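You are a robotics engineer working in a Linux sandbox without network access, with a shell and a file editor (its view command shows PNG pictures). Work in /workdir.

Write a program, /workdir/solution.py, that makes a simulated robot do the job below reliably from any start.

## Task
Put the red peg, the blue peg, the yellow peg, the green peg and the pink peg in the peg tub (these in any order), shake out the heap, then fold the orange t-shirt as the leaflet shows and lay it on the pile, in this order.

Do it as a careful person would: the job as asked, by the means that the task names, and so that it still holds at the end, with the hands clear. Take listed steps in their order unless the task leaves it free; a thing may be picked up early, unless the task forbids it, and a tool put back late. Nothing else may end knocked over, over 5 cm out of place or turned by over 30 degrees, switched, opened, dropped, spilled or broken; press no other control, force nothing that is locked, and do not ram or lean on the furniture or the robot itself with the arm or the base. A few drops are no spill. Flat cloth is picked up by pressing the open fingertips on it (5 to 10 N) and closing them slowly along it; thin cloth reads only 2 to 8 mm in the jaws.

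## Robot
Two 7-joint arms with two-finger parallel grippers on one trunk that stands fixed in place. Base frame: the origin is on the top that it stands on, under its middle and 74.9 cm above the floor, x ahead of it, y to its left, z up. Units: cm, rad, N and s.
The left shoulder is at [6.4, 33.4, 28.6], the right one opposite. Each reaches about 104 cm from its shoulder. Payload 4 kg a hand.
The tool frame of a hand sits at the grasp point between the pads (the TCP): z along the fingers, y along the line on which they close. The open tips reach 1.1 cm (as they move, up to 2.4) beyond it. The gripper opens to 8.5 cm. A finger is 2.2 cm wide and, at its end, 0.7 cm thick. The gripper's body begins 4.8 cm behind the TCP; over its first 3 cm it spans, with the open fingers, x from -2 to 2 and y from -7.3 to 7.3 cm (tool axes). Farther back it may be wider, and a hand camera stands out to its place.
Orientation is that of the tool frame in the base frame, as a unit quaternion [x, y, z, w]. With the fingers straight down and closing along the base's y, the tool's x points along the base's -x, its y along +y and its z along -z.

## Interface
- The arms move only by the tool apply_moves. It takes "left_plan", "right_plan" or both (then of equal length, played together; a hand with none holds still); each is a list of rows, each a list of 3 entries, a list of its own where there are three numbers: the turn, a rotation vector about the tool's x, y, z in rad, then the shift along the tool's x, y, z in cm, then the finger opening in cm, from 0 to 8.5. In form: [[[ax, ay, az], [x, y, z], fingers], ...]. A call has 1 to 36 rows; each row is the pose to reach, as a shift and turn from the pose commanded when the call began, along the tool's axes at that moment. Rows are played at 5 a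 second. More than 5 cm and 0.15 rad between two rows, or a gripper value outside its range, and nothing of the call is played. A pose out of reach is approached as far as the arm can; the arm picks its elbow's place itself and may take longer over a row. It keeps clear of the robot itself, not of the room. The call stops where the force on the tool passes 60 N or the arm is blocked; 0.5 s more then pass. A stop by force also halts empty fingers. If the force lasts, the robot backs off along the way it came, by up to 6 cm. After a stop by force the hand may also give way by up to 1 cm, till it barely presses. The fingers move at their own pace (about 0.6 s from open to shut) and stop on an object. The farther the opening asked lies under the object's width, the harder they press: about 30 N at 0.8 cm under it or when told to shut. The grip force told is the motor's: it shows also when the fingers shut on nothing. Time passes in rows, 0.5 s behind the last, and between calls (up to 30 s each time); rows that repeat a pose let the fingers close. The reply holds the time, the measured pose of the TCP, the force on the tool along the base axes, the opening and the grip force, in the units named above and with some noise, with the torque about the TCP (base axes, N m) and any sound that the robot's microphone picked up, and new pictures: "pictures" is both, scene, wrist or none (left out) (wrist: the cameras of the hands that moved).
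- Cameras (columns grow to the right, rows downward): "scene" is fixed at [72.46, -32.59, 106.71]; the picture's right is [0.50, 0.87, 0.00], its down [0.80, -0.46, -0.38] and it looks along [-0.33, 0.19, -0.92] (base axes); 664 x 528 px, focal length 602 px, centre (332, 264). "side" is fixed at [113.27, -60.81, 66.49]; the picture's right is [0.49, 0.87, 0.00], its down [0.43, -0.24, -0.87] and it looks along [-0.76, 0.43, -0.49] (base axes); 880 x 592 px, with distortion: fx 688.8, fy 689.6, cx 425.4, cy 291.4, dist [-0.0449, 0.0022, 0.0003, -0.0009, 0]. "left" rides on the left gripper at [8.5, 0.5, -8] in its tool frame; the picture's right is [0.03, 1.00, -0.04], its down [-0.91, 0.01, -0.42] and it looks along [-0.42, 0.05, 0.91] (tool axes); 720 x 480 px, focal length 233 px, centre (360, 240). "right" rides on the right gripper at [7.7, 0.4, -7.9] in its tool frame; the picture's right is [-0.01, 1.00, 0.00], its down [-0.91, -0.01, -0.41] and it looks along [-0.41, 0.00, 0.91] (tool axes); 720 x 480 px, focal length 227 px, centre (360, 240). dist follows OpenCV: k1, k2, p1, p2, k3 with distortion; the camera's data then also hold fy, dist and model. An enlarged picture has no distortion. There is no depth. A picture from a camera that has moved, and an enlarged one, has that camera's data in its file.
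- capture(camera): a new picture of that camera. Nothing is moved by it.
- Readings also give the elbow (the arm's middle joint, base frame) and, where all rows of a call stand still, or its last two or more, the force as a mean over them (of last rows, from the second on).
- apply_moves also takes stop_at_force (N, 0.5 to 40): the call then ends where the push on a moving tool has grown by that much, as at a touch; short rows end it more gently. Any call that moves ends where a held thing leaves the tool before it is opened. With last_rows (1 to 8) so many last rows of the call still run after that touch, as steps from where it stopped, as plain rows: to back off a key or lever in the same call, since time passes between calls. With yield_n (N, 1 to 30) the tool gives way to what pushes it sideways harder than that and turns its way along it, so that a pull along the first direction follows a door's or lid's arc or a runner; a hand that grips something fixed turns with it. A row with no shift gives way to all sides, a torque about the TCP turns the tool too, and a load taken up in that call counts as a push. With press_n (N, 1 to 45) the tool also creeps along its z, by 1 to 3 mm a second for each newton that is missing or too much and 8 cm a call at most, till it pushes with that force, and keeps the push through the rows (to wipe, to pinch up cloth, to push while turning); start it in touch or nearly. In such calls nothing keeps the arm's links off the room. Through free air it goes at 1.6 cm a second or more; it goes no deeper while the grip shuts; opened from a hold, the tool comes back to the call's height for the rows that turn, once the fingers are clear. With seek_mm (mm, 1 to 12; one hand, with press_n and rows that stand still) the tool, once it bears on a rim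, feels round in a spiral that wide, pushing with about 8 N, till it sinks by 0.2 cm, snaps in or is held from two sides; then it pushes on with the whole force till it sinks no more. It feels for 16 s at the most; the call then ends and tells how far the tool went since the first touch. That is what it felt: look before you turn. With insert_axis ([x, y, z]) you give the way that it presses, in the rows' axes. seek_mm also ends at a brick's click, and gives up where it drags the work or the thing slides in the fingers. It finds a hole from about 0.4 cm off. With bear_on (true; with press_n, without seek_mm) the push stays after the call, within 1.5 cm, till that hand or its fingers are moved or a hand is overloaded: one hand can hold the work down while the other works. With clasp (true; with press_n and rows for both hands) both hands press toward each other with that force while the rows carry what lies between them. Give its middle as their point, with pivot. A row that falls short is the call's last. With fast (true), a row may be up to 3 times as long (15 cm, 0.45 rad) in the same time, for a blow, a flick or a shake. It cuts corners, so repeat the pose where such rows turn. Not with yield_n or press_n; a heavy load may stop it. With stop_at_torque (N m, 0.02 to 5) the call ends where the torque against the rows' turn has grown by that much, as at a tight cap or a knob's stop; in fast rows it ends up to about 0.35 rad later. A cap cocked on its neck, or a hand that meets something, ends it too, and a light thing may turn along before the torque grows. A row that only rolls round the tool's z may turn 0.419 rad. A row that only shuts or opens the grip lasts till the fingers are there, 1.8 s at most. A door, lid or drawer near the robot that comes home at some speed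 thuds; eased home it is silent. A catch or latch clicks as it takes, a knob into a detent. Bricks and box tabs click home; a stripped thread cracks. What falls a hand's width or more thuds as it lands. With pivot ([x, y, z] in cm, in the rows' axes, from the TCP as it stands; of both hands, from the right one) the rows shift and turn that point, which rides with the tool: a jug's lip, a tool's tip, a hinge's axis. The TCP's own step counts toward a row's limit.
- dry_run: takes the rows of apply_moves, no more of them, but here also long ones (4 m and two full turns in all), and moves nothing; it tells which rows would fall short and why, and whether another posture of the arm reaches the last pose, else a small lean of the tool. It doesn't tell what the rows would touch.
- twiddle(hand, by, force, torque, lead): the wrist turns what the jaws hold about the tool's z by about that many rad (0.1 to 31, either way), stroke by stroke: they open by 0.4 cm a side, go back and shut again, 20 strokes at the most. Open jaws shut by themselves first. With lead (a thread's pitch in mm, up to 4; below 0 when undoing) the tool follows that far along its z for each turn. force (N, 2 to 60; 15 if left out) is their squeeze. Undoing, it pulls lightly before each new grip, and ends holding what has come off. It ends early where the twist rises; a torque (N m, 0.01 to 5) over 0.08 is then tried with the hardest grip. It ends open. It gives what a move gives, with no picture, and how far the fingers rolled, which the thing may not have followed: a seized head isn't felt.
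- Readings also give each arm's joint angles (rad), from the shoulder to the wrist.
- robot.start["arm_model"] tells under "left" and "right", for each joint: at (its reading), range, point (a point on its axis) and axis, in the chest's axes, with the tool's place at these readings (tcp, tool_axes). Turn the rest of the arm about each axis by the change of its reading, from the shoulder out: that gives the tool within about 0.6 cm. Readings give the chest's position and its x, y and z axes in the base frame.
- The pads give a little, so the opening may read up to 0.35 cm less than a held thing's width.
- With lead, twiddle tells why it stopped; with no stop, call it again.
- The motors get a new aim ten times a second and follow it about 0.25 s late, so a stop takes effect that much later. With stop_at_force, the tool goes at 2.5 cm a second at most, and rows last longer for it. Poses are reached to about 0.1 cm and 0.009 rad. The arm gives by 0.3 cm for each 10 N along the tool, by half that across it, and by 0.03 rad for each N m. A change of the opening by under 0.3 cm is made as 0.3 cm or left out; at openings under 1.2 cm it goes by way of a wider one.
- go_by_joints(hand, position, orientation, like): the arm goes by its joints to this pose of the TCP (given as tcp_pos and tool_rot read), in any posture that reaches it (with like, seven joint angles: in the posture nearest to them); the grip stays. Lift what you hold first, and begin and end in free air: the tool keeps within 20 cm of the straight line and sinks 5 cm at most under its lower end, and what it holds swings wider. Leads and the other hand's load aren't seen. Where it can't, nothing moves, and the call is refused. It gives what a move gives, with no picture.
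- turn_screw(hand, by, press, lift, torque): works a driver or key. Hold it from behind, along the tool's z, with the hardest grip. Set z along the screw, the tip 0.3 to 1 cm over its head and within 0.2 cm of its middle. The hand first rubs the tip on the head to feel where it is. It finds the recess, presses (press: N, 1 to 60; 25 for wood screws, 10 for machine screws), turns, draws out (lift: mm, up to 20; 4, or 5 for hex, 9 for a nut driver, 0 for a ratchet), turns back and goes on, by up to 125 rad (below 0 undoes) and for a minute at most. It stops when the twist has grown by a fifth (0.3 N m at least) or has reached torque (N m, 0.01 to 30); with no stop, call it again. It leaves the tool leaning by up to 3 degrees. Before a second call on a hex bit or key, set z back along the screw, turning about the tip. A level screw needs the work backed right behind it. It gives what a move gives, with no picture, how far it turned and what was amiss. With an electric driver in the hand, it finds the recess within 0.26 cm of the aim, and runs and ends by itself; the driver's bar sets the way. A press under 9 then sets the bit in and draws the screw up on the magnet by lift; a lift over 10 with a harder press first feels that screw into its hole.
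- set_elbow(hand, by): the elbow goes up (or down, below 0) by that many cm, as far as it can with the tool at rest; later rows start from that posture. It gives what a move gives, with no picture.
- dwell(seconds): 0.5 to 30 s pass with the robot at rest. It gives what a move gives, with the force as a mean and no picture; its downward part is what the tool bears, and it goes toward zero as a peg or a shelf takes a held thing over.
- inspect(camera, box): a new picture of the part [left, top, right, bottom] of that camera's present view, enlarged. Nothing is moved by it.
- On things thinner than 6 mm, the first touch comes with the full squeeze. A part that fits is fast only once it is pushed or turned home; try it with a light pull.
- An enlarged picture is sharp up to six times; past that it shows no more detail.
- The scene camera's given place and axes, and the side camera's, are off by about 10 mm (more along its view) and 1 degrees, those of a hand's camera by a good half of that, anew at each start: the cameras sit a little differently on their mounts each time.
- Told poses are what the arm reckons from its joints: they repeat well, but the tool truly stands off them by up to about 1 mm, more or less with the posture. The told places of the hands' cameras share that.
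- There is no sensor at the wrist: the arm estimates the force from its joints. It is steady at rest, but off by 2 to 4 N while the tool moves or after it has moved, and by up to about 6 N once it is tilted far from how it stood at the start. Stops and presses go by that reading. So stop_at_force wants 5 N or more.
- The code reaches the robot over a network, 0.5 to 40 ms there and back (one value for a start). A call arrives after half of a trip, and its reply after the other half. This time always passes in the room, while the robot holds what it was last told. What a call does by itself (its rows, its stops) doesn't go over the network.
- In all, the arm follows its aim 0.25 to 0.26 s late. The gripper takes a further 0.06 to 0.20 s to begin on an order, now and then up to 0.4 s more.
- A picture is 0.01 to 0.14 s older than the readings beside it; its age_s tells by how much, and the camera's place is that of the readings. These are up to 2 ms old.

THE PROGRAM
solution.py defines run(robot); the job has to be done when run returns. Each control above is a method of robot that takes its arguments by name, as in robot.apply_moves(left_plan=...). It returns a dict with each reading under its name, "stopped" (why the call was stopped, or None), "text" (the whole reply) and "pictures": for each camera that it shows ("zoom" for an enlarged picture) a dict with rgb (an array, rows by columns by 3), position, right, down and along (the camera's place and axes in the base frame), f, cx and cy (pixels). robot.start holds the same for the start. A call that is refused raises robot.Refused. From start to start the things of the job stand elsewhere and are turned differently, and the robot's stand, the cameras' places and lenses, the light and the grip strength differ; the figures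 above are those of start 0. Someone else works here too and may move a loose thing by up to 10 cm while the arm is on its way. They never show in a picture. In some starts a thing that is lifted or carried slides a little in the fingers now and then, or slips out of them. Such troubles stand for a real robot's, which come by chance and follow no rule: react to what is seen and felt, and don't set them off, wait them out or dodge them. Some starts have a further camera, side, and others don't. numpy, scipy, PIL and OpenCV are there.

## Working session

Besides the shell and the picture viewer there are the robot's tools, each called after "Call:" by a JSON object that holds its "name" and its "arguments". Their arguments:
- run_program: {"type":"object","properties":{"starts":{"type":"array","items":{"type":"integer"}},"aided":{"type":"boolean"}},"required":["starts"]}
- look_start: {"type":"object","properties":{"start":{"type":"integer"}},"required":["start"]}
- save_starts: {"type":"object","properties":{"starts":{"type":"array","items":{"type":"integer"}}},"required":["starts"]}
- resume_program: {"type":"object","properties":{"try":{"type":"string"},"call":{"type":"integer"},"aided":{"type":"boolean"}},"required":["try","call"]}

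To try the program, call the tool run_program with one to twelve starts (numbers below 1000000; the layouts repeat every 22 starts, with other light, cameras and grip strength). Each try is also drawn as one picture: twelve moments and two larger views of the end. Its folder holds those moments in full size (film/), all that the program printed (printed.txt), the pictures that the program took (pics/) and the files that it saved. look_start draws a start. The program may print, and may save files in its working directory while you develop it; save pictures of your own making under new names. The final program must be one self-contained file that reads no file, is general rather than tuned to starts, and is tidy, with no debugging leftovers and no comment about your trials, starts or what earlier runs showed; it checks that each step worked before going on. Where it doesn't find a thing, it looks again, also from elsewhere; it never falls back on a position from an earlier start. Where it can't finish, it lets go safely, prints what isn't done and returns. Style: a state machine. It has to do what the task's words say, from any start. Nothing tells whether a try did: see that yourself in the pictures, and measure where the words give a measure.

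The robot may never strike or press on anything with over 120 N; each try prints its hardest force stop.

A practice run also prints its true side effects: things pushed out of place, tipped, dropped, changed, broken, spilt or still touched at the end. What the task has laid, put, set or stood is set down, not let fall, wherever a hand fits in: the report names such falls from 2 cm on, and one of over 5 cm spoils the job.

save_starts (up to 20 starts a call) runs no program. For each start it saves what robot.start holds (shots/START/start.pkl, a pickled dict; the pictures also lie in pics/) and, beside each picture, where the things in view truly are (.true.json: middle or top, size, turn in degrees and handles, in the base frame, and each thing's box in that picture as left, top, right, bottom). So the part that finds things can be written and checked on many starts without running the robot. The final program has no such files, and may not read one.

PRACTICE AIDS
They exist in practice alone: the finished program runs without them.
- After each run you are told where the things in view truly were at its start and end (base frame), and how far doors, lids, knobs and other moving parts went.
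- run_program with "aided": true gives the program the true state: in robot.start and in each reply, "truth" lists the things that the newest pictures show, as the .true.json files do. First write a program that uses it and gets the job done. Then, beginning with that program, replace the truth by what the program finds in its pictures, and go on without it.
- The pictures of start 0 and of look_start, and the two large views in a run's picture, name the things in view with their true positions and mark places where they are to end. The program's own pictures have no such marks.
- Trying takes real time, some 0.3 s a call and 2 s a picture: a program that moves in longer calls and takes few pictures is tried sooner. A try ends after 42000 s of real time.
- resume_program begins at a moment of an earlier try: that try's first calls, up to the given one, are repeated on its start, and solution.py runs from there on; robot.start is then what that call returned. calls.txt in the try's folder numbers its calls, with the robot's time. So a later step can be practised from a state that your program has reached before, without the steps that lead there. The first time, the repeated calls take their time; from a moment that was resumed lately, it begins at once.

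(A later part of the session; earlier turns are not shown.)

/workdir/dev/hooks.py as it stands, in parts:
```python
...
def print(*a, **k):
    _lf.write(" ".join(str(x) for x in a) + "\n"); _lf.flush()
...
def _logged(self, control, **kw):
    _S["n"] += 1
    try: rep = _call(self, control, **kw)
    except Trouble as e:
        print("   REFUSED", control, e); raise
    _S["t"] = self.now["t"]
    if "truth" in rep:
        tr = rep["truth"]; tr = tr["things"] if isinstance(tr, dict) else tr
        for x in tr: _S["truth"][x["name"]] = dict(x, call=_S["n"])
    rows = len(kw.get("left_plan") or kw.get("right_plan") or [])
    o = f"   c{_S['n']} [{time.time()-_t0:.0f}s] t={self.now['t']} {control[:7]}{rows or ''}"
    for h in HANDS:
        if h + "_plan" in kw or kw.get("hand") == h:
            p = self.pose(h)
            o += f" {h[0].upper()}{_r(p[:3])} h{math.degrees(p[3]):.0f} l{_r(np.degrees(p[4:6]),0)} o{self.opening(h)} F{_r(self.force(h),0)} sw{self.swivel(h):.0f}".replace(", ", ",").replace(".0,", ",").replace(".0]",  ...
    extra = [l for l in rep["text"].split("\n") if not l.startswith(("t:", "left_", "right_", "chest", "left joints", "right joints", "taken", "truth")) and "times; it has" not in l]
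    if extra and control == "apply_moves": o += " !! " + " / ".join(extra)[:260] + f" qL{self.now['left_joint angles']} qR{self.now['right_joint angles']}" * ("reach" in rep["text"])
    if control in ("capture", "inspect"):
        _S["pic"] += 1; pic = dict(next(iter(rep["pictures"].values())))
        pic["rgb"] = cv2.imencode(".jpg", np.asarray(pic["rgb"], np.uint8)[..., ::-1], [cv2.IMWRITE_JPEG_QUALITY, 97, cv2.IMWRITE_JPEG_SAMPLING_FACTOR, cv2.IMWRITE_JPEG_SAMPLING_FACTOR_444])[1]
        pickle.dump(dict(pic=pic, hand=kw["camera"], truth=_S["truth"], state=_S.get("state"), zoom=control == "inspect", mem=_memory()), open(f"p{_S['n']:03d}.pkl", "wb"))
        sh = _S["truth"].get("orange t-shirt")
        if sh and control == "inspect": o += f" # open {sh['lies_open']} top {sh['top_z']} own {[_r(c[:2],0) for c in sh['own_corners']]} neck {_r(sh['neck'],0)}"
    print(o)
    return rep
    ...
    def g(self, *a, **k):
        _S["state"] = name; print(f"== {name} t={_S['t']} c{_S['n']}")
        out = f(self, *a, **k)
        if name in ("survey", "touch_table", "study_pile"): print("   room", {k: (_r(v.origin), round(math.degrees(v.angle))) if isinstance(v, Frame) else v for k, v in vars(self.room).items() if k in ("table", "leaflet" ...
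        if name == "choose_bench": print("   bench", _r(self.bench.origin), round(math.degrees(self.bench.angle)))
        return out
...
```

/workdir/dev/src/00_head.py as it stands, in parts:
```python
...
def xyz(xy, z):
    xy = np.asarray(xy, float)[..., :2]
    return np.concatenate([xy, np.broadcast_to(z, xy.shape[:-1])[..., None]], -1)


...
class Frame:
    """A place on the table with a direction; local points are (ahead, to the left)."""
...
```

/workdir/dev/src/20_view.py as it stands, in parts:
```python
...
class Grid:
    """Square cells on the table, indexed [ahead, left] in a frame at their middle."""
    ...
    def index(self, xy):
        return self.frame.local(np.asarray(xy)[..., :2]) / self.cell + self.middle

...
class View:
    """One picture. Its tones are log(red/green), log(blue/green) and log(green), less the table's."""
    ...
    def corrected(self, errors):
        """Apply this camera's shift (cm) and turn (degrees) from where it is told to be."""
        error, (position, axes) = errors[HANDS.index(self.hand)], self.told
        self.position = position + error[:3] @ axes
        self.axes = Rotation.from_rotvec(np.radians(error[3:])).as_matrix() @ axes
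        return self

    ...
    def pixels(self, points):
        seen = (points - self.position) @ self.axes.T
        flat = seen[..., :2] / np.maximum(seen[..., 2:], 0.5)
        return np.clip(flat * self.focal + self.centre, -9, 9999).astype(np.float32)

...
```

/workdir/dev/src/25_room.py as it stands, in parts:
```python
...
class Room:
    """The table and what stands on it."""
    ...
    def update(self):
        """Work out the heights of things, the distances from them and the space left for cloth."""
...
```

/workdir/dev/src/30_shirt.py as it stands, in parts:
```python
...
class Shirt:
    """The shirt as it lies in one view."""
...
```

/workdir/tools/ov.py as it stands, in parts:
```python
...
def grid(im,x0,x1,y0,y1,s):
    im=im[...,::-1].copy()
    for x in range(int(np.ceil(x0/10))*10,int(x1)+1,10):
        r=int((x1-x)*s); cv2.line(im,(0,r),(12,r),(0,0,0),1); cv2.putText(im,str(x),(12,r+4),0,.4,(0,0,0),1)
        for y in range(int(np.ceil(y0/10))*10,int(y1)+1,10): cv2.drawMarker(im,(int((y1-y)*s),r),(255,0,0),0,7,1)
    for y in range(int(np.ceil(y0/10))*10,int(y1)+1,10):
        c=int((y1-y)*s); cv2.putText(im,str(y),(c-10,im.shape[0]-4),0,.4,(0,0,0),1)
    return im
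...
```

```bash
cd /workdir; for s in 0 3 4 5 6 7 8 9 10 13 21 17; do echo "#### $s"; grep -E "!!|REFUSED|^[a-z_]+:|bench|END|Trace|Error|hem corner|plan worst (1[5-9]|[2-9][0-9])" runs/026_start$s/log.txt | cut -c1-330; done
```

```text
#### 0
   c15 [34s] t=34.3 apply_m22 R[44.4,3.5,-0.9] h60 l[-0,-0] o0.0 F[-0,0,3] sw6 !! stopped in row 16 (right hand): the force on the tool changed by as much as was asked; the commanded pose now lies on the row's line, as far along as the tool got
   c35 [64s] t=62.6 apply_m2 L[31.2,-11.4,2] h-84 l[-0,0] o1.56 F[0,1,1] sw5 !! stopped in row 2 (left hand): the force on the tool changed by as much as was asked; the commanded pose now lies on the row's line, as far along as the tool got
   c66 [106s] t=103.5 apply_m2 R[27.9,-11.8,2.8] h-84 l[0,-4] o1.63 F[1,1,3] sw8 !! stopped in row 2 (right hand): the force on the tool changed by as much as was asked; the commanded pose now lies on the row's line, as far along as the tool got
END t=181.5 real=184 cpu=9
#### 3
   c15 [35s] t=35.1 apply_m22 R[71.4,-15.3,-0.6] h60 l[-0,0] o0.0 F[0,0,3] sw4 !! stopped in row 15 (right hand): the force on the tool changed by as much as was asked; the commanded pose now lies on the row's line, as far along as the tool got
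   c61 [98s] t=93.9 apply_m2 R[27.4,-13,3.1] h-85 l[0,-4] o1.64 F[0,0,0] sw6 !! stopped in row 2 (right hand): the force on the tool changed by as much as was asked; the commanded pose now lies on the row's line, as far along as the tool got
== choose_bench t=137.7 c95
   bench [38.5, -18.5] 7
   c125 [583s] t=198.0 apply_m4 L[44.3,0.9,38.1] h30 l[9,-8] o0.23 F[3,-4,3] sw2 R[69.1,-42.1,38] h15 l[23,-3] o0.31 F[-2,4,-0] sw3 !! stopped in row 4 (right hand): the force on the tool changed by as much as was asked; the commanded pose now lies on the row's line, as far along as the tool got
   hem corner depth [0.4, 0.1]
END t=209.6 real=665 cpu=8
#### 4
   c15 [35s] t=34.7 apply_m22 R[43.6,0.5,-0.4] h60 l[0,-0] o0.0 F[-1,0,1] sw7 !! stopped in row 14 (right hand): the force on the tool changed by as much as was asked; the commanded pose now lies on the row's line, as far along as the tool got
   c61 [103s] t=96.8 apply_m2 L[23.6,-9.2,2.5] h-94 l[-0,1] o1.47 F[-1,1,2] sw0 !! stopped in row 2 (left hand): the force on the tool changed by as much as was asked; the commanded pose now lies on the row's line, as far along as the tool got
   c75 [122s] t=115.2 apply_m2 R[25.2,-9.1,3.7] h88 l[-0,0] o1.6 F[0,1,-0] sw7 !! stopped in row 2 (right hand): the force on the tool changed by as much as was asked; the commanded pose now lies on the row's line, as far along as the tool got
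== choose_bench t=133.7 c93
   bench [76.5, -8.5] 188
   c123 [670s] t=197.6 apply_m4 L[31,-8.1,37.8] h61 l[1,0] o0.38 F[4,-2,-1] sw10 R[77.7,-20.4,37.9] h120 l[35,6] o0.38 F[-4,1,-2] sw4 !! stopped in row 4 (right hand): the force on the tool changed by as much as was asked; the commanded pose now lies on the row's line, as far along as the tool got
   hem corner depth [0.2, 0.1]
END t=209.9 real=770 cpu=9
#### 5
   c15 [33s] t=33.9 apply_m22 R[69.5,-14.6,-0.2] h60 l[0,-0] o0.0 F[-0,-1,2] sw3 !! stopped in row 14 (right hand): the force on the tool changed by as much as was asked; the commanded pose now lies on the row's line, as far along as the tool got
   c64 [102s] t=99.0 apply_m2 R[26.8,-10.9,1.8] h-84 l[0,-0] o1.57 F[-1,-1,1] sw6 !! stopped in row 2 (right hand): the force on the tool changed by as much as was asked; the commanded pose now lies on the row's line, as far along as the tool got
   c73 [114s] t=112.1 apply_m2 R[20,-36.1,0.8] h-28 l[-25,13] o4.06 F[2,-1,0] sw2 !! stopped in row 2 (right hand): the force on the tool changed by as much as was asked; the commanded pose now lies on the row's line, as far along as the tool got
   c80 [132s] t=124.2 apply_m2 R[28.3,-10.6,3.2] h-82 l[0,-0] o1.6 F[-2,-2,2] sw4 !! stopped in row 2 (right hand): the force on the tool changed by as much as was asked; the commanded pose now lies on the row's line, as far along as the tool got
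== choose_bench t=156.1 c104
   bench [76.5, -10.5] 188
   c135 [631s] t=216.3 apply_m4 L[52,14.3,38.4] h15 l[11,-5] o0.29 F[-0,-4,0] sw2 R[64.3,-30.7,38.7] h0 l[24,1] o0.29 F[-2,3,1] sw4 !! stopped in row 3 (right hand): the force on the tool changed by as much as was asked; the commanded pose now lies on the row's line, as far along as the tool got
   hem corner depth [0.1, 1.4]
END t=227.3 real=728 cpu=10
#### 6
   c1 [1s] t=1.5 apply_m2 L[54.2,-1.9,39.1] h-180 l[0,-0] o4.03 F[0,-1,-1] sw1 R[38.3,-44.1,42.2] h-180 l[0,0] o4.03 F[2,0,-3] sw11 !! left hand out of reach, approached as far as the arm can: row 2 (row 2: joint 6 at its end (1 is at the shoulder); short by 3.2 cm and 0.0 rad) qL[0.621, 0.855, -0.021, 0.223, 0.017, 2.059, 2.513
survey: a move fell short
   c19 [40s] t=41.8 apply_m22 R[40.5,1.4,-0.1] h60 l[-0,-0] o0.0 F[1,-1,1] sw7 !! stopped in row 12 (right hand): the force on the tool changed by as much as was asked; the commanded pose now lies on the row's line, as far along as the tool got
   c82 [127s] t=124.4 apply_m2 R[25.3,-10.9,4.9] h92 l[-0,0] o1.61 F[2,-1,1] sw33 !! right hand out of reach, approached as far as the arm can: row 1 (row 1: joint 1 at its end (1 is at the shoulder); short by 0.4 cm and 0.0 rad) qL[-0.007, 0.145, 0.353, 1.463, -0.052, 1.541, 1.145] qR[3.06, -1.025, 1.66, 2.354, 1.222, 1.131, -0
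stow_peg: a move fell short
   c85 [132s] t=129.5 apply_m9 R[44.3,-4.8,32.5] h90 l[-0,-0] o3.97 F[1,-1,-0] sw21 !! right hand out of reach, approached as far as the arm can: row 9 (row 9: joint 1 at its end (1 is at the shoulder); short by 1.6 cm and 0.0 rad) qL[-0.007, 0.143, 0.353, 1.459, -0.052, 1.545, 1.145] qR[3.065, -0.764, 1.625, 1.258, 0.78, 1.761,
recover: a move fell short
   c125 [204s] t=199.2 apply_m2 L[22.6,-12.3,3.3] h-85 l[-0,0] o1.64 F[-0,-2,1] sw6 !! stopped in row 2 (left hand): the force on the tool changed by as much as was asked; the commanded pose now lies on the row's line, as far along as the tool got
== choose_bench t=205.5 c129
   bench [22.5, -24.5] 60
   c160 [682s] t=260.9 apply_m5 L[56.7,8.7,38.5] h-135 l[10,-5] o0.37 F[-0,-3,0] sw3 R[56.7,-37.7,38.5] h0 l[12,-1] o0.37 F[1,3,-2] sw1 !! stopped in row 4 (right hand): the force on the tool changed by as much as was asked; the commanded pose now lies on the row's line, as far along as the tool got
   hem corner depth [0.1, 0.6]
END t=272.0 real=785 cpu=10
#### 7
   c15 [33s] t=33.9 apply_m22 R[63.5,-25.5,-0.1] h60 l[-0,0] o0.0 F[1,-2,1] sw2 !! stopped in row 12 (right hand): the force on the tool changed by as much as was asked; the commanded pose now lies on the row's line, as far along as the tool got
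   c46 [77s] t=75.9 apply_m2 R[30.2,-13.5,4.2] h90 l[-0,0] o1.57 F[0,-0,-1] sw5 !! stopped in row 2 (right hand): the force on the tool changed by as much as was asked; the commanded pose now lies on the row's line, as far along as the tool got
   c90 [142s] t=130.3 apply_m2 R[28.6,-13.7,6.6] h-90 l[-0,0] o1.19 F[-0,-4,1] sw15 !! right hand out of reach, approached as far as the arm can: row 2 (row 2: joint 1, 7 at its end (1 is at the shoulder); short by 0.7 cm and 0.0 rad) qL[-0.052, 0.143, 0.297, 1.463, -0.044, 1.541, 1.134] qR[3.061, -0.55, 2.171, 2.314, 0.785, 0.6
   c91 [143s] t=131.0 apply_m2 R[28.6,-13.8,6.5] h-90 l[-0,0] o1.19 F[0,-0,1] sw14 !! right hand out of reach, approached as far as the arm can: row 1 (row 1: joint 1, 7 at its end (1 is at the shoulder); short by 1.6 cm and 0.0 rad) qL[-0.052, 0.143, 0.297, 1.461, -0.044, 1.543, 1.134] qR[3.065, -0.553, 2.18, 2.318, 0.792, 0.64
stow_peg: a move fell short
   c113 [190s] t=175.1 apply_m16 L[-2.4,6.7,29.4] h-189 l[12,-5] o4.0 F[1,0,-1] sw7 R[42.2,-43.8,35.9] h0 l[0,0] o4.0 F[-0,-2,-2] sw1 !! left hand out of reach, approached as far as the arm can: row 12 (row 12: the arm would meet the robot's body; short by 2.2 cm and 0.105 rad) qL[0.665, -0.157, -1.229, 1.876, 0.073, 1.307, 1.38
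take_peg: a move fell short
   c115 [192s] t=177.9 apply_m5 L[-3.2,4,34.7] h-189 l[12,-5] o4.0 F[-1,0,-0] sw1 !! left hand out of reach, approached as far as the arm can: row 3 (row 3: the arm would meet the robot's body; short by 2.0 cm and 0.0 rad) qL[0.737, 0.038, -1.363, 1.67, 0.255, 1.499, 1.171] qR[-0.436, 0.155, -0.169, 1.442, 0.024, 1.545, 0.272]
recover: a move fell short
   REFUSED go_by_joints go_by_joints was refused: it found no way there; nothing moved
recover: go_by_joints was refused: it found no way there; nothing moved
   c123 [206s] t=192.6 apply_m19 L[-2.7,7,29.5] h-188 l[12,-5] o4.0 F[1,0,-1] sw6 R[42.1,-43.8,35.9] h0 l[-0,0] o4.0 F[0,-1,1] sw1 !! left hand out of reach, approached as far as the arm can: row 15 (row 15: the arm would meet the robot's body; short by 2.1 cm and 0.122 rad) qL[0.763, -0.138, -1.18, 1.881, 0.098, 1.312, 1.318] q
take_peg: a move fell short
   c125 [208s] t=194.6 apply_m5 L[-3.5,4.7,34.7] h-188 l[12,-5] o4.0 F[-0,2,-2] sw1 !! left hand out of reach, approached as far as the arm can: row 3 (row 3: the arm would meet the robot's body; short by 2.4 cm and 0.0 rad) qL[0.756, -0.019, -1.293, 1.681, 0.201, 1.492, 1.215] qR[-0.375, 0.154, -0.096, 1.443, 0.012, 1.548, 0.28
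recover: a move fell short
   c131 [223s] t=209.8 apply_m19 L[-3.1,7.4,29.7] h-190 l[12,-5] o4.0 F[1,1,-0] sw7 R[42,-43.9,35.9] h0 l[0,0] o4.0 F[-1,1,1] sw1 !! left hand out of reach, approached as far as the arm can: row 15 (row 15: the arm would meet the robot's body; short by 1.5 cm and 0.087 rad) qL[0.78, -0.169, -1.157, 1.885, 0.079, 1.312, 1.358] qR
take_peg: a move fell short
   c133 [225s] t=211.2 apply_m5 L[-3.2,7.3,30.5] h-190 l[12,-5] o4.0 F[1,1,-0] sw7 !! left hand out of reach, approached as far as the arm can: row 1 (row 1: the arm would meet the robot's body; short by 2.0 cm and 0.0 rad) qL[0.784, -0.171, -1.15, 1.862, 0.077, 1.337, 1.365] qR[-0.368, 0.148, -0.08, 1.452, 0.009, 1.541, 0.288]
recover: a move fell short
   c139 [238s] t=225.4 apply_m19 L[-2.9,7.4,29.5] h-189 l[12,-5] o4.0 F[-1,1,-2] sw7 R[42,-43.9,36] h-0 l[0,-0] o4.0 F[2,-3,1] sw1 !! left hand out of reach, approached as far as the arm can: row 15 (row 15: the arm would meet the robot's body; short by 1.6 cm and 0.105 rad) qL[0.771, -0.154, -1.166, 1.888, 0.084, 1.309, 1.346] 
take_peg: a move fell short
   c141 [239s] t=227.2 apply_m5 L[-3.4,5.9,34.8] h-189 l[12,-5] o4.0 F[-1,1,-1] sw5 !! left hand out of reach, approached as far as the arm can: row 3 (row 3: the arm would meet the robot's body; short by 3.3 cm and 0.0 rad) qL[0.766, -0.117, -1.187, 1.707, 0.115, 1.478, 1.34] qR[-0.367, 0.148, -0.082, 1.447, 0.012, 1.545, 0.279
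recover: a move fell short
   c147 [253s] t=241.5 apply_m19 L[-2.5,7,29.4] h-188 l[12,-5] o4.0 F[0,1,-2] sw6 R[42,-43.9,36] h0 l[0,0] o4.0 F[0,-2,-1] sw1 !! left hand out of reach, approached as far as the arm can: row 15 (row 15: the arm would meet the robot's body; short by 2.1 cm and 0.122 rad) qL[0.778, -0.136, -1.162, 1.887, 0.103, 1.306, 1.312] qR[-
take_peg: a move fell short
   c149 [255s] t=243.4 apply_m5 L[-3.5,4.1,34.6] h-188 l[12,-5] o4.0 F[0,1,-0] sw1 !! left hand out of reach, approached as far as the arm can: row 3 (row 3: the arm would meet the robot's body; short by 1.8 cm and 0.0 rad) qL[0.798, 0.03, -1.302, 1.674, 0.25, 1.496, 1.154] qR[-0.365, 0.147, -0.077, 1.449, 0.009, 1.541, 0.29]
recover: a move fell short
   c155 [269s] t=258.1 apply_m19 L[-2.5,6.9,29.4] h-188 l[12,-5] o4.0 F[-1,1,-2] sw6 R[42.2,-43.8,35.9] h0 l[-0,-0] o4.0 F[-1,-2,1] sw1 !! left hand out of reach, approached as far as the arm can: row 15 (row 15: the arm would meet the robot's body; short by 1.9 cm and 0.122 rad) qL[0.78, -0.133, -1.166, 1.887, 0.11, 1.306, 1.31
take_peg: a move fell short
   c157 [271s] t=260.1 apply_m5 L[-3.5,3.8,34.6] h-188 l[12,-5] o4.0 F[0,-0,-0] sw2 !! left hand out of reach, approached as far as the arm can: row 3 (row 3: the arm would meet the robot's body; short by 1.7 cm and 0.0 rad) qL[0.77, 0.065, -1.375, 1.669, 0.288, 1.508, 1.114] qR[-0.37, 0.157, -0.093, 1.436, 0.016, 1.553, 0.281]
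recover: a move fell short
   c163 [288s] t=279.0 apply_m19 L[-2.5,6.9,29.6] h-188 l[12,-5] o4.0 F[0,0,0] sw6 R[41.9,-44,36] h0 l[-0,-0] o4.0 F[0,-0,-1] sw1 !! left hand out of reach, approached as far as the arm can: row 15 (row 15: the arm would meet the robot's body; short by 2.1 cm and 0.122 rad) qL[0.773, -0.14, -1.157, 1.883, 0.094, 1.307, 1.326] qR
take_peg: a move fell short
   c165 [289s] t=280.9 apply_m5 L[-3.5,4,34.7] h-188 l[12,-5] o4.0 F[-1,-0,-0] sw1 !! left hand out of reach, approached as far as the arm can: row 3 (row 3: the arm would meet the robot's body; short by 1.8 cm and 0.0 rad) qL[0.787, 0.023, -1.3, 1.672, 0.241, 1.494, 1.166] qR[-0.37, 0.152, -0.089, 1.443, 0.016, 1.55, 0.284]
stop: a move fell short
END t=280.9 real=289 cpu=9
#### 8
   c15 [34s] t=35.2 apply_m22 R[44.7,9.5,-0.1] h60 l[-0,0] o0.0 F[-0,-0,3] sw6 !! stopped in row 13 (right hand): the force on the tool changed by as much as was asked; the commanded pose now lies on the row's line, as far along as the tool got
   c60 [96s] t=93.9 apply_m2 R[27.1,-3.6,2.4] h96 l[0,-0] o0.6 F[-1,1,0] sw2 !! stops so far: 1, the hardest at 60 N / stopped in row 2 (right hand): the force on the tool passed its limit at 60 N (the readings are from after the stop); the commanded pose is now the measured one
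   c61 [97s] t=95.0 apply_m1 R[27.1,-3.6,2.5] h96 l[0,-0] o2.67 F[-0,1,-0] sw2 !! stops so far: 1, the hardest at 60 N
   c62 [98s] t=96.0 apply_m2 R[27.1,-3.8,8] h96 l[0,0] o2.67 F[2,1,-1] sw2 !! stops so far: 1, the hardest at 60 N
   c63 [101s] t=99.7 apply_m11 L[20.4,-16.9,27.6] h-0 l[5,-11] o4.05 F[1,-1,1] sw4 R[42.1,-43.8,36.1] h60 l[-0,-0] o3.0 F[1,-0,2] sw1 !! stops so far: 1, the hardest at 60 N
   c65 [104s] t=103.7 apply_m12 L[41.6,44.1,35.8] h0 l[0,-0] o4.05 F[0,-1,-0] sw4 R[32.3,-28.1,9.8] h34 l[-0,-0] o3.99 F[0,0,1] sw1 !! stops so far: 1, the hardest at 60 N
   c67 [106s] t=104.7 apply_m2 R[32.2,-28.2,3.9] h33 l[-6,-4] o3.99 F[1,-0,1] sw2 !! stops so far: 1, the hardest at 60 N
   c68 [107s] t=106.3 apply_m1 R[32.2,-28.1,1.5] h33 l[-6,-4] o3.99 F[0,0,1] sw2 !! stops so far: 1, the hardest at 60 N
   c69 [108s] t=107.6 apply_m1 R[32.2,-28.1,1.5] h33 l[-6,-4] o1.59 F[0,0,1] sw2 !! stops so far: 1, the hardest at 60 N
   c70 [110s] t=108.7 apply_m2 R[32.3,-28.2,8.9] h32 l[-6,-4] o1.59 F[1,1,0] sw2 !! stops so far: 1, the hardest at 60 N
   c71 [112s] t=110.6 apply_m7 R[28.8,-3.7,11] h96 l[0,0] o1.59 F[-0,-0,-0] sw2 !! stops so far: 1, the hardest at 60 N
   c73 [114s] t=111.6 apply_m2 R[28.8,-3.9,6] h96 l[-0,-0] o1.59 F[0,-0,0] sw2 !! stops so far: 1, the hardest at 60 N
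   c74 [116s] t=113.4 apply_m2 R[28.9,-3.8,3] h96 l[-0,-0] o1.59 F[-1,-0,-0] sw2 !! stops so far: 1, the hardest at 60 N
   c75 [117s] t=114.3 apply_m1 R[28.9,-3.8,3] h96 l[-0,-0] o2.67 F[-1,0,0] sw2 !! stops so far: 1, the hardest at 60 N
   c76 [118s] t=115.4 apply_m2 R[28.7,-3.8,8.2] h96 l[0,0] o2.67 F[2,-1,1] sw2 !! stops so far: 1, the hardest at 60 N
   c77 [121s] t=119.1 apply_m11 L[20.4,-16.8,27.6] h0 l[5,-11] o4.05 F[1,-1,1] sw3 R[41.9,-43.9,36] h60 l[0,-0] o2.97 F[1,1,0] sw1 !! stops so far: 1, the hardest at 60 N
   c79 [124s] t=121.8 apply_m6 L[17.2,-29.2,9.1] h-60 l[-10,2] o4.05 F[-1,0,-0] sw6 !! stops so far: 1, the hardest at 60 N
< truncated lines 103-126 >
...8.9 apply_m4 R[46.4,2,0.2] h27 l[0,-0] o4.32 F[0,1,4] sw3 !! stops so far: 1, the hardest at 60 N
   c109 [478s] t=170.2 apply_m1 R[47.1,0.9,0.4] h26 l[0,-0] o0.27 F[2,-1,9] sw3 !! stops so far: 1, the hardest at 60 N
   c110 [511s] t=172.9 apply_m7 R[50.6,0.3,54.5] h30 l[29,22] o0.27 F[1,1,1] sw0 !! stops so far: 1, the hardest at 60 N
   c111 [539s] t=175.7 apply_m4 R[50.6,0.2,54.6] h30 l[29,22] o0.27 F[0,-0,0] sw1 !! stops so far: 1, the hardest at 60 N
   c112 [589s] t=180.2 apply_m19 R[70.7,-19.4,2] h30 l[12,3] o0.27 F[1,0,1] sw2 !! stops so far: 1, the hardest at 60 N
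   c113 [601s] t=181.4 apply_m1 R[70.7,-19.3,1.9] h30 l[12,3] o5.55 F[1,0,0] sw2 !! stops so far: 1, the hardest at 60 N
   c114 [611s] t=182.6 apply_m2 R[70.6,-19.3,9.4] h30 l[12,7] o5.55 F[0,1,2] sw1 !! stops so far: 1, the hardest at 60 N
   c115 [614s] t=184.7 apply_m7 R[46.6,-7.1,36.7] h45 l[0,0] o4.05 F[0,1,2] sw1 !! stops so far: 1, the hardest at 60 N
   c117 [616s] t=186.1 apply_m3 R[54.6,-8.7,34.8] h45 l[10,6] o4.05 F[-0,-0,1] sw1 !! stops so far: 1, the hardest at 60 N
   c120 [620s] t=189.2 apply_m9 L[48.8,12,5.3] h32 l[-0,-0] o4.17 F[0,-2,0] sw4 R[72.8,-19.7,5] h35 l[10,7] o4.05 F[3,-0,1] sw1 !! stops so far: 1, the hardest at 60 N
   c121 [630s] t=190.6 apply_m4 L[48.9,12.2,0.4] h33 l[0,0] o4.17 F[-1,0,6] sw4 R[72.9,-19.7,0.2] h35 l[10,7] o4.05 F[0,0,3] sw1 !! stops so far: 1, the hardest at 60 N
   c122 [652s] t=192.1 apply_m1 L[49.8,10.8,0.5] h33 l[1,-0] o0.27 F[1,-2,11] sw4 R[72.1,-18.6,0.3] h35 l[10,7] o0.36 F[1,2,5] sw1 !! stops so far: 1, the hardest at 60 N
   c123 [690s] t=194.9 apply_m7 L[61,15.4,38.3] h0 l[10,-3] o0.27 F[1,-2,0] sw1 R[60.7,-24.5,38.6] h-0 l[24,4] o0.36 F[2,-0,0] sw2 !! stops so far: 1, the hardest at 60 N
   c124 [732s] t=197.6 apply_m6 L[60.9,19.2,38.5] h-1 l[12,-3] o0.27 F[1,-6,1] sw2 R[60.7,-28.5,38.5] h1 l[24,3] o0.45 F[0,4,0] sw2 !! stops so far: 1, the hardest at 60 N / stopped in row 6 (right hand): the force on the tool changed by as much as was asked; the commanded pose now lies on the row's line, as far along as the too
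   c125 [766s] t=200.1 apply_m8 L[61,19.2,38.5] h-1 l[12,-3] o0.27 F[0,-6,-0] sw1 R[60.8,-28.4,38.5] h0 l[24,2] o0.45 F[1,3,1] sw2 !! stops so far: 1, the hardest at 60 N
   c126 [804s] t=203.7 apply_m15 L[44.6,19,1.6] h0 l[0,0] o0.27 F[0,-4,1] sw2 R[44.5,-28,1.7] h-0 l[0,-0] o0.39 F[2,5,1] sw3 !! stops so far: 1, the hardest at 60 N
   c127 [825s] t=205.7 apply_m1 L[44.5,19.1,1.6] h0 l[-0,0] o3.99 F[-0,-0,-0] sw2 R[44.4,-28.2,1.8] h0 l[0,-0] o3.99 F[1,1,1] sw3 !! stops so far: 1, the hardest at 60 N
   c128 [833s] t=206.7 apply_m2 L[44.5,19.1,8.9] h1 l[0,0] o3.99 F[-0,-1,0] sw2 R[44.4,-28.2,9] h-0 l[0,0] o3.99 F[1,0,1] sw4 !! stops so far: 1, the hardest at 60 N
   c129 [835s] t=209.3 apply_m9 L[42.1,44.1,35.9] h0 l[-0,-0] o3.99 F[-0,-1,0] sw2 R[49.6,-3.6,34.8] h-0 l[10,6] o3.99 F[2,0,1] sw2 !! stops so far: 1, the hardest at 60 N
   hem corner depth [1.0, 0.1]
END t=209.3 real=837 cpu=8
#### 9
   c15 [34s] t=34.9 apply_m22 R[65.4,-12.4,-0.6] h60 l[-0,0] o0.0 F[-0,-1,1] sw1 !! stopped in row 15 (right hand): the force on the tool changed by as much as was asked; the commanded pose now lies on the row's line, as far along as the tool got
   c60 [99s] t=96.0 apply_m2 R[23.3,-9.6,1.6] h92 l[0,-7] o1.73 F[-0,0,0] sw5 !! stopped in row 2 (right hand): the force on the tool changed by as much as was asked; the commanded pose now lies on the row's line, as far along as the tool got
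   c67 [108s] t=105.0 apply_m17 L[10.1,-22.8,15.9] h-29 l[-27,1] o3.96 F[0,-1,-1] sw5 R[42.1,-43.9,36] h75 l[-0,-0] o3.96 F[-2,1,0] sw1 !! left hand out of reach, approached as far as the arm can: row 2 (row 2: the arm would meet the other arm; short by 6.2 cm and 0.175 rad) qL[1.107, 0.819, -0.307, 1.166, -0.229, 1.325, -0.757]
take_peg: a move fell short
   c69 [111s] t=109.6 apply_m6 L[10.1,-22.5,17.6] h-29 l[-27,1] o3.96 F[1,0,-3] sw30 !! left hand out of reach, approached as far as the arm can: row 1 (row 1: the arm would meet the other arm; short by 0.8 cm and 0.0 rad) qL[0.803, 1.398, -1.874, 1.134, 1.094, 1.731, -1.578] qR[-0.084, 0.145, 0.255, 1.45, -0.035, 1.548, 1.646]
recover: a move fell short
   c90 [150s] t=152.4 apply_m2 L[23.4,-9.8,3.4] h-88 l[-0,-0] o1.75 F[0,0,-0] sw8 !! stopped in row 2 (left hand): the force on the tool changed by as much as was asked; the commanded pose now lies on the row's line, as far along as the tool got
   c99 [166s] t=169.3 apply_m8 R[12.4,-38.8,15.1] h-16 l[-33,3] o3.96 F[0,2,1] sw2 !! right hand out of reach, approached as far as the arm can: row 6 (row 6: the arm would meet the robot's body; short by 3.8 cm and 0.052 rad) qL[-0.33, 0.152, -0.035, 1.456, 0.003, 1.536, 1.084] qR[0.086, 0.195, 0.433, 2.396, 0.086, 1.133, 0.031
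take_peg: a move fell short
   c111 [188s] t=192.7 apply_m8 R[12.4,-38.9,15] h-15 l[-34,2] o3.96 F[-0,0,1] sw2 !! right hand out of reach, approached as far as the arm can: row 6 (row 6: the arm would meet the robot's body; short by 3.5 cm and 0.035 rad) qL[-0.492, 0.154, -0.232, 1.454, 0.037, 1.538, 1.047] qR[0.079, 0.202, 0.403, 2.398, 0.094, 1.126, 0.00
take_peg: a move fell short
   c129 [220s] t=220.0 apply_m2 L[25.2,-9.7,2.9] h-88 l[-0,-0] o1.56 F[0,-0,1] sw1 !! stopped in row 2 (left hand): the force on the tool changed by as much as was asked; the commanded pose now lies on the row's line, as far along as the tool got
   c135 [228s] t=229.2 apply_m7 R[12.5,-38.6,15.1] h-15 l[-33,4] o3.96 F[0,-0,1] sw4 !! right hand out of reach, approached as far as the arm can: row 6 (row 6: the arm would meet the robot's body; short by 4.2 cm and 0.052 rad) qL[0.103, 0.145, 0.473, 1.461, -0.061, 1.546, 1.154] qR[0.279, 0.215, 0.682, 2.398, 0.045, 1.131, 0.1
take_peg: a move fell short
   c143 [243s] t=244.7 apply_m7 R[12.4,-38.5,15.3] h-15 l[-33,4] o3.96 F[-0,1,1] sw2 !! right hand out of reach, approached as far as the arm can: row 6 (row 6: the arm would meet the robot's body; short by 4.5 cm and 0.052 rad) qL[-0.274, 0.148, 0.028, 1.452, -0.002, 1.541, 0.005] qR[-0.019, 0.188, 0.344, 2.388, 0.079, 1.147, 0
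take_peg: a move fell short
   c151 [254s] t=255.6 apply_m7 R[12.4,-38.8,15.2] h-15 l[-33,4] o3.96 F[-2,1,1] sw2 !! right hand out of reach, approached as far as the arm can: row 6 (row 6: the arm would meet the robot's body; short by 4.1 cm and 0.052 rad) qL[-0.274, 0.15, 0.028, 1.454, -0.002, 1.541, 0.005] qR[-0.005, 0.19, 0.353, 2.389, 0.087, 1.138, 0.0
take_peg: a move fell short
END t=272.4 real=269 cpu=10
#### 10
   c15 [32s] t=33.4 apply_m22 R[58.4,-17.4,-0.1] h60 l[-0,0] o0.0 F[-0,-1,1] sw6 !! stopped in row 13 (right hand): the force on the tool changed by as much as was asked; the commanded pose now lies on the row's line, as far along as the tool got
   c63 [96s] t=96.2 apply_m2 R[23.5,-6.5,2.1] h100 l[-0,-0] o1.72 F[-1,0,1] sw8 !! stopped in row 2 (right hand): the force on the tool changed by as much as was asked; the commanded pose now lies on the row's line, as far along as the tool got
== choose_bench t=144.3 c97
   bench [50.5, -26.5] 90
   c127 [620s] t=202.8 apply_m4 L[55,20.6,38.4] h-30 l[11,-3] o0.23 F[-3,-2,0] sw1 R[42.5,-25.2,38.6] h-15 l[0,0] o0.36 F[0,4,-0] sw1 !! stopped in row 3 (left hand): the force on the tool changed by as much as was asked; the commanded pose now lies on the row's line, as far along as the tool got
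   hem corner depth [0.5, 0.6]
END t=215.2 real=745 cpu=9
#### 13
   c15 [34s] t=35.2 apply_m22 R[67.6,-13.7,-0.1] h60 l[-0,-0] o0.0 F[-0,1,1] sw4 !! stopped in row 14 (right hand): the force on the tool changed by as much as was asked; the commanded pose now lies on the row's line, as far along as the tool got
   c73 [114s] t=108.3 apply_m2 R[26.2,-8,4.1] h90 l[0,-0] o1.68 F[1,1,1] sw7 !! stopped in row 2 (right hand): the force on the tool changed by as much as was asked; the commanded pose now lies on the row's line, as far along as the tool got
   c87 [136s] t=127.5 apply_m2 R[23,-8.1,3.2] h90 l[-0,0] o1.72 F[-0,-0,0] sw6 !! stopped in row 2 (right hand): the force on the tool changed by as much as was asked; the commanded pose now lies on the row's line, as far along as the tool got
== choose_bench t=132.6 c91
   bench [40.5, -16.5] 7
   c109 [398s] t=167.9 apply_m1 R[41.4,-6.7,0.4] h61 l[0,-0] o0.32 F[0,2,2] sw1 !! stopped in row 1 (right hand): the held thing left the tool; the commanded pose is now the measured one
shake_out: a move was stopped: stopped in row 1 (right hand): the held thing left the tool; the commanded pose is now the measured one
   c145 [861s] t=239.3 apply_m3 L[61.3,17.5,38.6] h0 l[23,-7] o0.24 F[-0,-2,0] sw2 R[48.6,-30.2,38.8] h-15 l[-0,0] o0.4 F[0,3,1] sw0 !! stopped in row 3 (left hand): the force on the tool changed by as much as was asked; the commanded pose now lies on the row's line, as far along as the tool got
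   hem corner depth [0.1, 4.7]
END t=251.4 real=935 cpu=10
#### 21
   c15 [34s] t=34.9 apply_m22 R[52.6,3.4,-0.4] h60 l[0,0] o0.0 F[-0,-1,3] sw3 !! stopped in row 14 (right hand): the force on the tool changed by as much as was asked; the commanded pose now lies on the row's line, as far along as the tool got
== choose_bench t=188.4 c133
   bench [30.5, -8.5] 0
   c163 [675s] t=245.8 apply_m5 L[24,1.3,38.2] h-89 l[0,0] o0.4 F[4,-3,-0] sw3 R[65.1,-22.5,38] h60 l[23,5] o0.37 F[-3,3,0] sw3 !! stopped in row 4 (right hand): the force on the tool changed by as much as was asked; the commanded pose now lies on the row's line, as far along as the tool got
   hem corner depth [0.0, 0.2]
END t=256.6 real=787 cpu=11
#### 17
   c15 [35s] t=35.8 apply_m22 R[34.6,22.4,-0.1] h60 l[-0,-0] o0.0 F[1,-2,0] sw4 !! stopped in row 12 (right hand): the force on the tool changed by as much as was asked; the commanded pose now lies on the row's line, as far along as the tool got
   c74 [114s] t=109.3 apply_m1 R[46.7,-26,1] h61 l[0,0] o1.48 F[0,-0,0] sw2 !! stops so far: 1, the hardest at 60 N / stopped in row 1 (right hand): the force on the tool passed its limit at 60 N (the readings are from after the stop); the commanded pose is now the measured one
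take_peg: a move was stopped: stopped in row 1 (right hand): the force on the tool passed its limit at 60 N (the readings are from after the stop); the commanded pose is now the measured one
   c75 [115s] t=111.0 apply_m4 R[44.5,-26.6,1.1] h60 l[0,0] o0.56 F[1,0,-1] sw2 !! stops so far: 2, the hardest at 60 N / stopped in row 4 (right hand): the force on the tool passed its limit at 60 N (the readings are from after the stop); the commanded pose is now the measured one
recover: a move was stopped: stopped in row 4 (right hand): the force on the tool passed its limit at 60 N (the readings are from after the stop); the commanded pose is now the measured one
   c76 [116s] t=112.2 apply_m1 L[41.9,44,36.3] h-45 l[0,-0] o3.95 F[-0,1,-0] sw1 R[44.5,-26.6,1.3] h60 l[0,0] o4.03 F[1,1,0] sw2 !! stops so far: 2, the hardest at 60 N
   c77 [118s] t=115.3 apply_m9 R[53.6,-25,33.9] h60 l[0,0] o4.03 F[0,0,-2] sw2 !! stops so far: 2, the hardest at 60 N
   c80 [126s] t=125.1 apply_m10 L[31,-10.6,27.1] h-105 l[5,-11] o3.95 F[2,2,-2] sw8 !! stops so far: 2, the hardest at 60 N
   c82 [128s] t=126.9 apply_m5 L[44.3,-14.5,9.3] h-82 l[-0,-0] o3.95 F[1,1,-1] sw7 !! stops so far: 2, the hardest at 60 N
   c84 [130s] t=128.7 apply_m4 L[31.1,-10.5,27.1] h-105 l[5,-11] o3.95 F[1,-1,-1] sw8 !! stops so far: 2, the hardest at 60 N
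   c86 [133s] t=132.4 apply_m11 L[42.1,44,36] h-45 l[-0,-0] o3.95 F[-0,2,-0] sw2 R[48.1,-26.3,9.1] h70 l[-0,-0] o4.03 F[0,1,1] sw5 !! stops so far: 2, the hardest at 60 N
   c88 [135s] t=133.4 apply_m2 R[48.1,-26.4,3] h81 l[-0,0] o4.03 F[-0,0,0] sw6 !! stops so far: 2, the hardest at 60 N
   c89 [136s] t=134.9 apply_m1 R[48.1,-26.4,0.5] h81 l[0,0] o4.03 F[1,-1,1] sw6 !! stops so far: 2, the hardest at 60 N
   c90 [137s] t=136.6 apply_m1 R[48.1,-26.4,0.5] h81 l[0,0] o1.2 F[1,0,1] sw6 !! stops so far: 2, the hardest at 60 N
   c91 [139s] t=138.0 apply_m2 R[48.1,-26.4,8] h81 l[0,-0] o1.2 F[0,1,-1] sw6 !! stops so far: 2, the hardest at 60 N
   c92 [143s] t=140.9 apply_m7 R[20.6,-15.6,11.1] h-4 l[-0,0] o1.2 F[0,-0,-1] sw1 !! stops so far: 2, the hardest at 60 N
   c94 [146s] t=141.9 apply_m2 R[20.7,-15.5,6.1] h-4 l[-7,0] o1.2 F[0,-2,-0] sw2 !! stops so far: 2, the hardest at 60 N
   c95 [149s] t=144.5 apply_m2 R[20.7,-15.2,2.9] h-4 l[-7,0] o1.2 F[1,0,-1] sw2 !! stops so far: 2, the hardest at 60 N
   c96 [150s] t=145.4 apply_m1 R[20.7,-15.2,2.9] h-4 l[-7,0] o2.77 F[1,0,-1] sw2 !! stops so far: 2, the hardest at 60 N
   c97 [151s] t=146.3 apply_m2 R[20.6,-15.5,8.1] h-4 l[-7,0] o2.77 F[1,-0,-1] sw1 !! stops so far: 2, the hardest at 60 N
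   c98 [154s] t=149.9 apply_m10 L[31.2,-10.5,27] h-105 l[5,-11] o3.95 F[-0,1,0] sw8 R[42.3,-44.1,35.7] h0 l[-0,0] o3.05 F[-1,-1,0] sw2 !! stops so far: 2, the hardest at 60 N
   c100 [156s] t=151.6 apply_m5 L[44.4,-14.5,9.4] h-82 l[0,-0] o3.95 F[1,0,-0] sw7 !! stops so far: 2, the hardest at 60 N
   c102 [158s] t=154.0 apply_m4 L[31,-10.7,26.9] h-105 l[5,-11] o3.95 F[0,2,0] sw8 !! stops so far: 2, the hardest at 60 N
   c104 [161s] t=155.8 apply_m5 L[44.2,-14.5,9.4] h-83 l[-0,0] o3.95 F[1,2,-1] sw7 !! stops so far: 2, the hardest at 60 N
   c106 [163s] t=157.6 apply_m4 L[31.1,-10.5,27.1] h-105 l[5,-11] o3.95 F[0,-0,-2] sw8 !! stops so far: 2, the hardest at 60 N
   c108 [165s] t=160.2 apply_m5 L[44.2,-14.5,9.4] h-83 l[-0,0] o3.95 F[0,-0,1] sw7 !! stops so far: 2, the hardest at 60 N
   c110 [168s] t=162.6 apply_m4 L[31.3,-10.5,26.9] h-105 l[5,-11] o3.95 F[0,0,-0] sw8 !! stops so far: 2, the hardest at 60 N
   c112 [170s] t=164.4 apply_m5 L[44.3,-14.6,9.4] h-83 l[0,0] o3.95 F[-1,0,-1] sw7 !! stops so far: 2, the hardest at 60 N
   c114 [172s] t=166.2 apply_m4 L[31.1,-10.6,27] h-105 l[5,-11] o3.95 F[2,0,-1] sw8 !! stops so far: 2, the hardest at 60 N
   c116 [175s] t=168.7 apply_m5 L[44.2,-14.5,9.4] h-83 l[-0,-0] o3.95 F[1,0,-2] sw7 !! stops so far: 2, the hardest at 60 N
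   c118 [178s] t=171.2 apply_m4 L[31.2,-10.5,26.9] h-105 l[5,-11] o3.95 F[-2,-0,0] sw8 !! stops so far: 2, the hardest at 60 N
   c120 [181s] t=173.7 apply_m5 L[44.2,-14.5,9.4] h-83 l[-0,0] o3.95 F[0,-0,-2] sw7 !! stops so far: 2, the hardest at 60 N
   c122 [183s] t=176.1 apply_m4 L[31.2,-10.5,26.9] h-105 l[5,-11] o3.95 F[1,0,1] sw8 !! stops so far: 2, the hardest at 60 N
   c124 [185s] t=178.0 apply_m5 L[44.2,-14.5,9.3] h-82 l[-0,0] o3.95 F[1,1,-1] sw7 !! stops so far: 2, the hardest at 60 N
   c126 [187s] t=179.6 apply_m4 L[31,-10.5,27.1] h-105 l[5,-11] o3.95 F[-0,1,1] sw8 !! stops so far: 2, the hardest at 60 N
   c128 [189s] t=181.0 apply_m1 L[31,-10.6,27.3] h-105 l[5,-11] o3.95 F[0,1,-1] sw8 R[42.3,-44,36] h0 l[-0,0] o4.03 F[-0,0,0] sw2 !! stops so far: 2, the hardest at 60 N
   c129 [190s] t=182.1 apply_m3 L[30,-8.7,34] h-105 l[5,-11] o3.95 F[3,-0,0] sw7 !! stops so far: 2, the hardest at 60 N
END t=186.8 real=194 cpu=9
```

```bash
cd /workdir && cat tools/montage.py | head -30; cat > tools/pk.py <<'EOF'
"""helpers to load saved pictures of runs"""
import sys, glob, pickle, types, os
import numpy as np, cv2
def lib():
    src = "".join(open(f).read() for f in sorted(glob.glob("/workdir/dev/src/*.py")))
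    open("/tmp/lib_src.py", "w").write(src)
    m = types.ModuleType("sol"); sys.modules["sol"] = m
    exec(compile(src, "/tmp/lib_src.py", "exec"), m.__dict__)
    return m
S = lib()
def load(f):
    d = pickle.load(open(f, "rb"))
    d["pic"]["rgb"] = cv2.imdecode(d["pic"]["rgb"], 1)[..., ::-1].copy(); d["file"] = f
    return d
def files(run, s): return sorted(glob.glob(f"/workdir/runs/{run:03d}_start{s}/p[0-9]*.pkl"))
def un(v): return S.Frame(v[1], v[2]) if isinstance(v, tuple) and len(v) == 3 and isinstance(v[0], str) and v[0] == "F" else v
def room(d):
    r = S.Room(); m = d["mem"]
    for k, v in m["room"].items(): setattr(r, k, un(v))
    n = r.grid.shape[0] * r.grid.shape[1]
    r.top = np.unpackbits(m["top"])[:n].reshape(r.grid.shape) > 0; r.bare = np.unpackbits(m["bare"])[:n].reshape(r.grid.shape) > 0
    r.update(); return r
def view(d): return S.View(d["pic"], d["hand"], d["mem"]["tint"][d["hand"]]).corrected(d["mem"]["error"])
def ortho(d, centre, size, cell, z, v=None):
    """top view: +x up, +y left"""
    v = v or view(d); g = S.Grid(S.Frame(np.array(centre[:2], float), np.pi), size, cell)
    im = cv2.remap(v.rgb, v.pixels(S.xyz(g.xy, z)), None, cv2.INTER_AREA if False else cv2.INTER_LINEAR)
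    px = lambda p: tuple(int(round(c)) for c in g.index(np.array(p[:2], float))[::-1])
    return im, px
def sheet(ims, path, cols=4):
    h = max(i.shape[0] for i in ims); w = max(i.shape[1] for i in ims); rows = -(-len(ims) // cols)
    o = np.zeros((rows * h, min(cols, len(ims)) * w, 3), np.uint8)
    for k, i in enumerate(ims):
        if i.ndim == 2: i = np.dstack([i] * 3)
        o[k // cols * h:k // cols * h + i.shape[0], k % cols * w:k % cols * w + i.shape[1]] = i
    cv2.imwrite(path, o[..., ::-1]); print(path, o.shape)
def label(im, t, at=(4, 14), c=(255, 255, 255)):
    cv2.putText(im, t, at, 0, 0.5, (0, 0, 0), 3); cv2.putText(im, t, at, 0, 0.5, c, 1)
def marks(im, px, d):
    t = d["truth"].get("orange t-shirt")
    if t:
        for k, c in enumerate(t["own_corners"]): cv2.circle(im, px(c), 4, (0, 0, 255) if k < 2 else (0, 160, 0), 1); label(im, "HhCc"[k], px(c))
        cv2.circle(im, px(t["neck"]), 4, (0, 0, 0), 1); label(im, "N", px(t["neck"]))
EOF
cat > /tmp/a.py <<'EOF'
import sys; sys.path.insert(0,'/workdir/tools')
from pk import *
ims=[]
for s in (3,4,5,6,8,10,13,21):
    d=load(files(26,s)[-1]); t=d['truth']['orange t-shirt']
    sh=S.Shirt(view(d),room(d),S.Grid(S.Frame(np.array(t['middle'][:2]),0.0),(90,90),0.5))
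    im,px=ortho(d,(sh.outline.min(0)+sh.outline.max(0))/2,(60,60),0.125,0.3); marks(im,px,d); label(im,str(s)); ims.append(im)
sheet(ims,'/workdir/view/a.png')
EOF
python3 /tmp/a.py
```

```text
import sys, cv2, numpy as np
def montage(files, out, cols, scale=1.0, labels=None):
    ims=[]
    for i,f in enumerate(files):
        im=cv2.imread(f) if isinstance(f,str) else f.copy()
        if scale!=1: im=cv2.resize(im,None,fx=scale,fy=scale,interpolation=cv2.INTER_AREA)
        lab=labels[i] if labels else (f[-30:] if isinstance(f,str) else str(i))
        cv2.putText(im,str(lab),(4,16),0,0.5,(0,0,0),3);cv2.putText(im,str(lab),(4,16),0,0.5,(0,255,255),1)
        ims.append(im)
    h=max(i.shape[0] for i in ims);w=max(i.shape[1] for i in ims)
    rows=(len(ims)+cols-1)//cols
    M=np.zeros((rows*h,cols*w,3),np.uint8)
    for k,im in enumerate(ims):
        r,c=divmod(k,cols);M[r*h:r*h+im.shape[0],c*w:c*w+im.shape[1]]=im
    cv2.imwrite(out,M)
if __name__=='__main__':
    montage(sys.argv[4:],sys.argv[1],int(sys.argv[2]),float(sys.argv[3]))Traceback (most recent call last):
  File "/tmp/a.py", line 6, in <module>
    sh=S.Shirt(view(d),room(d),S.Grid(S.Frame(np.array(t['middle'][:2]),0.0),(90,90),0.5))
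                                                       ~^^^^^^^^^^
KeyError: 'middle'
```

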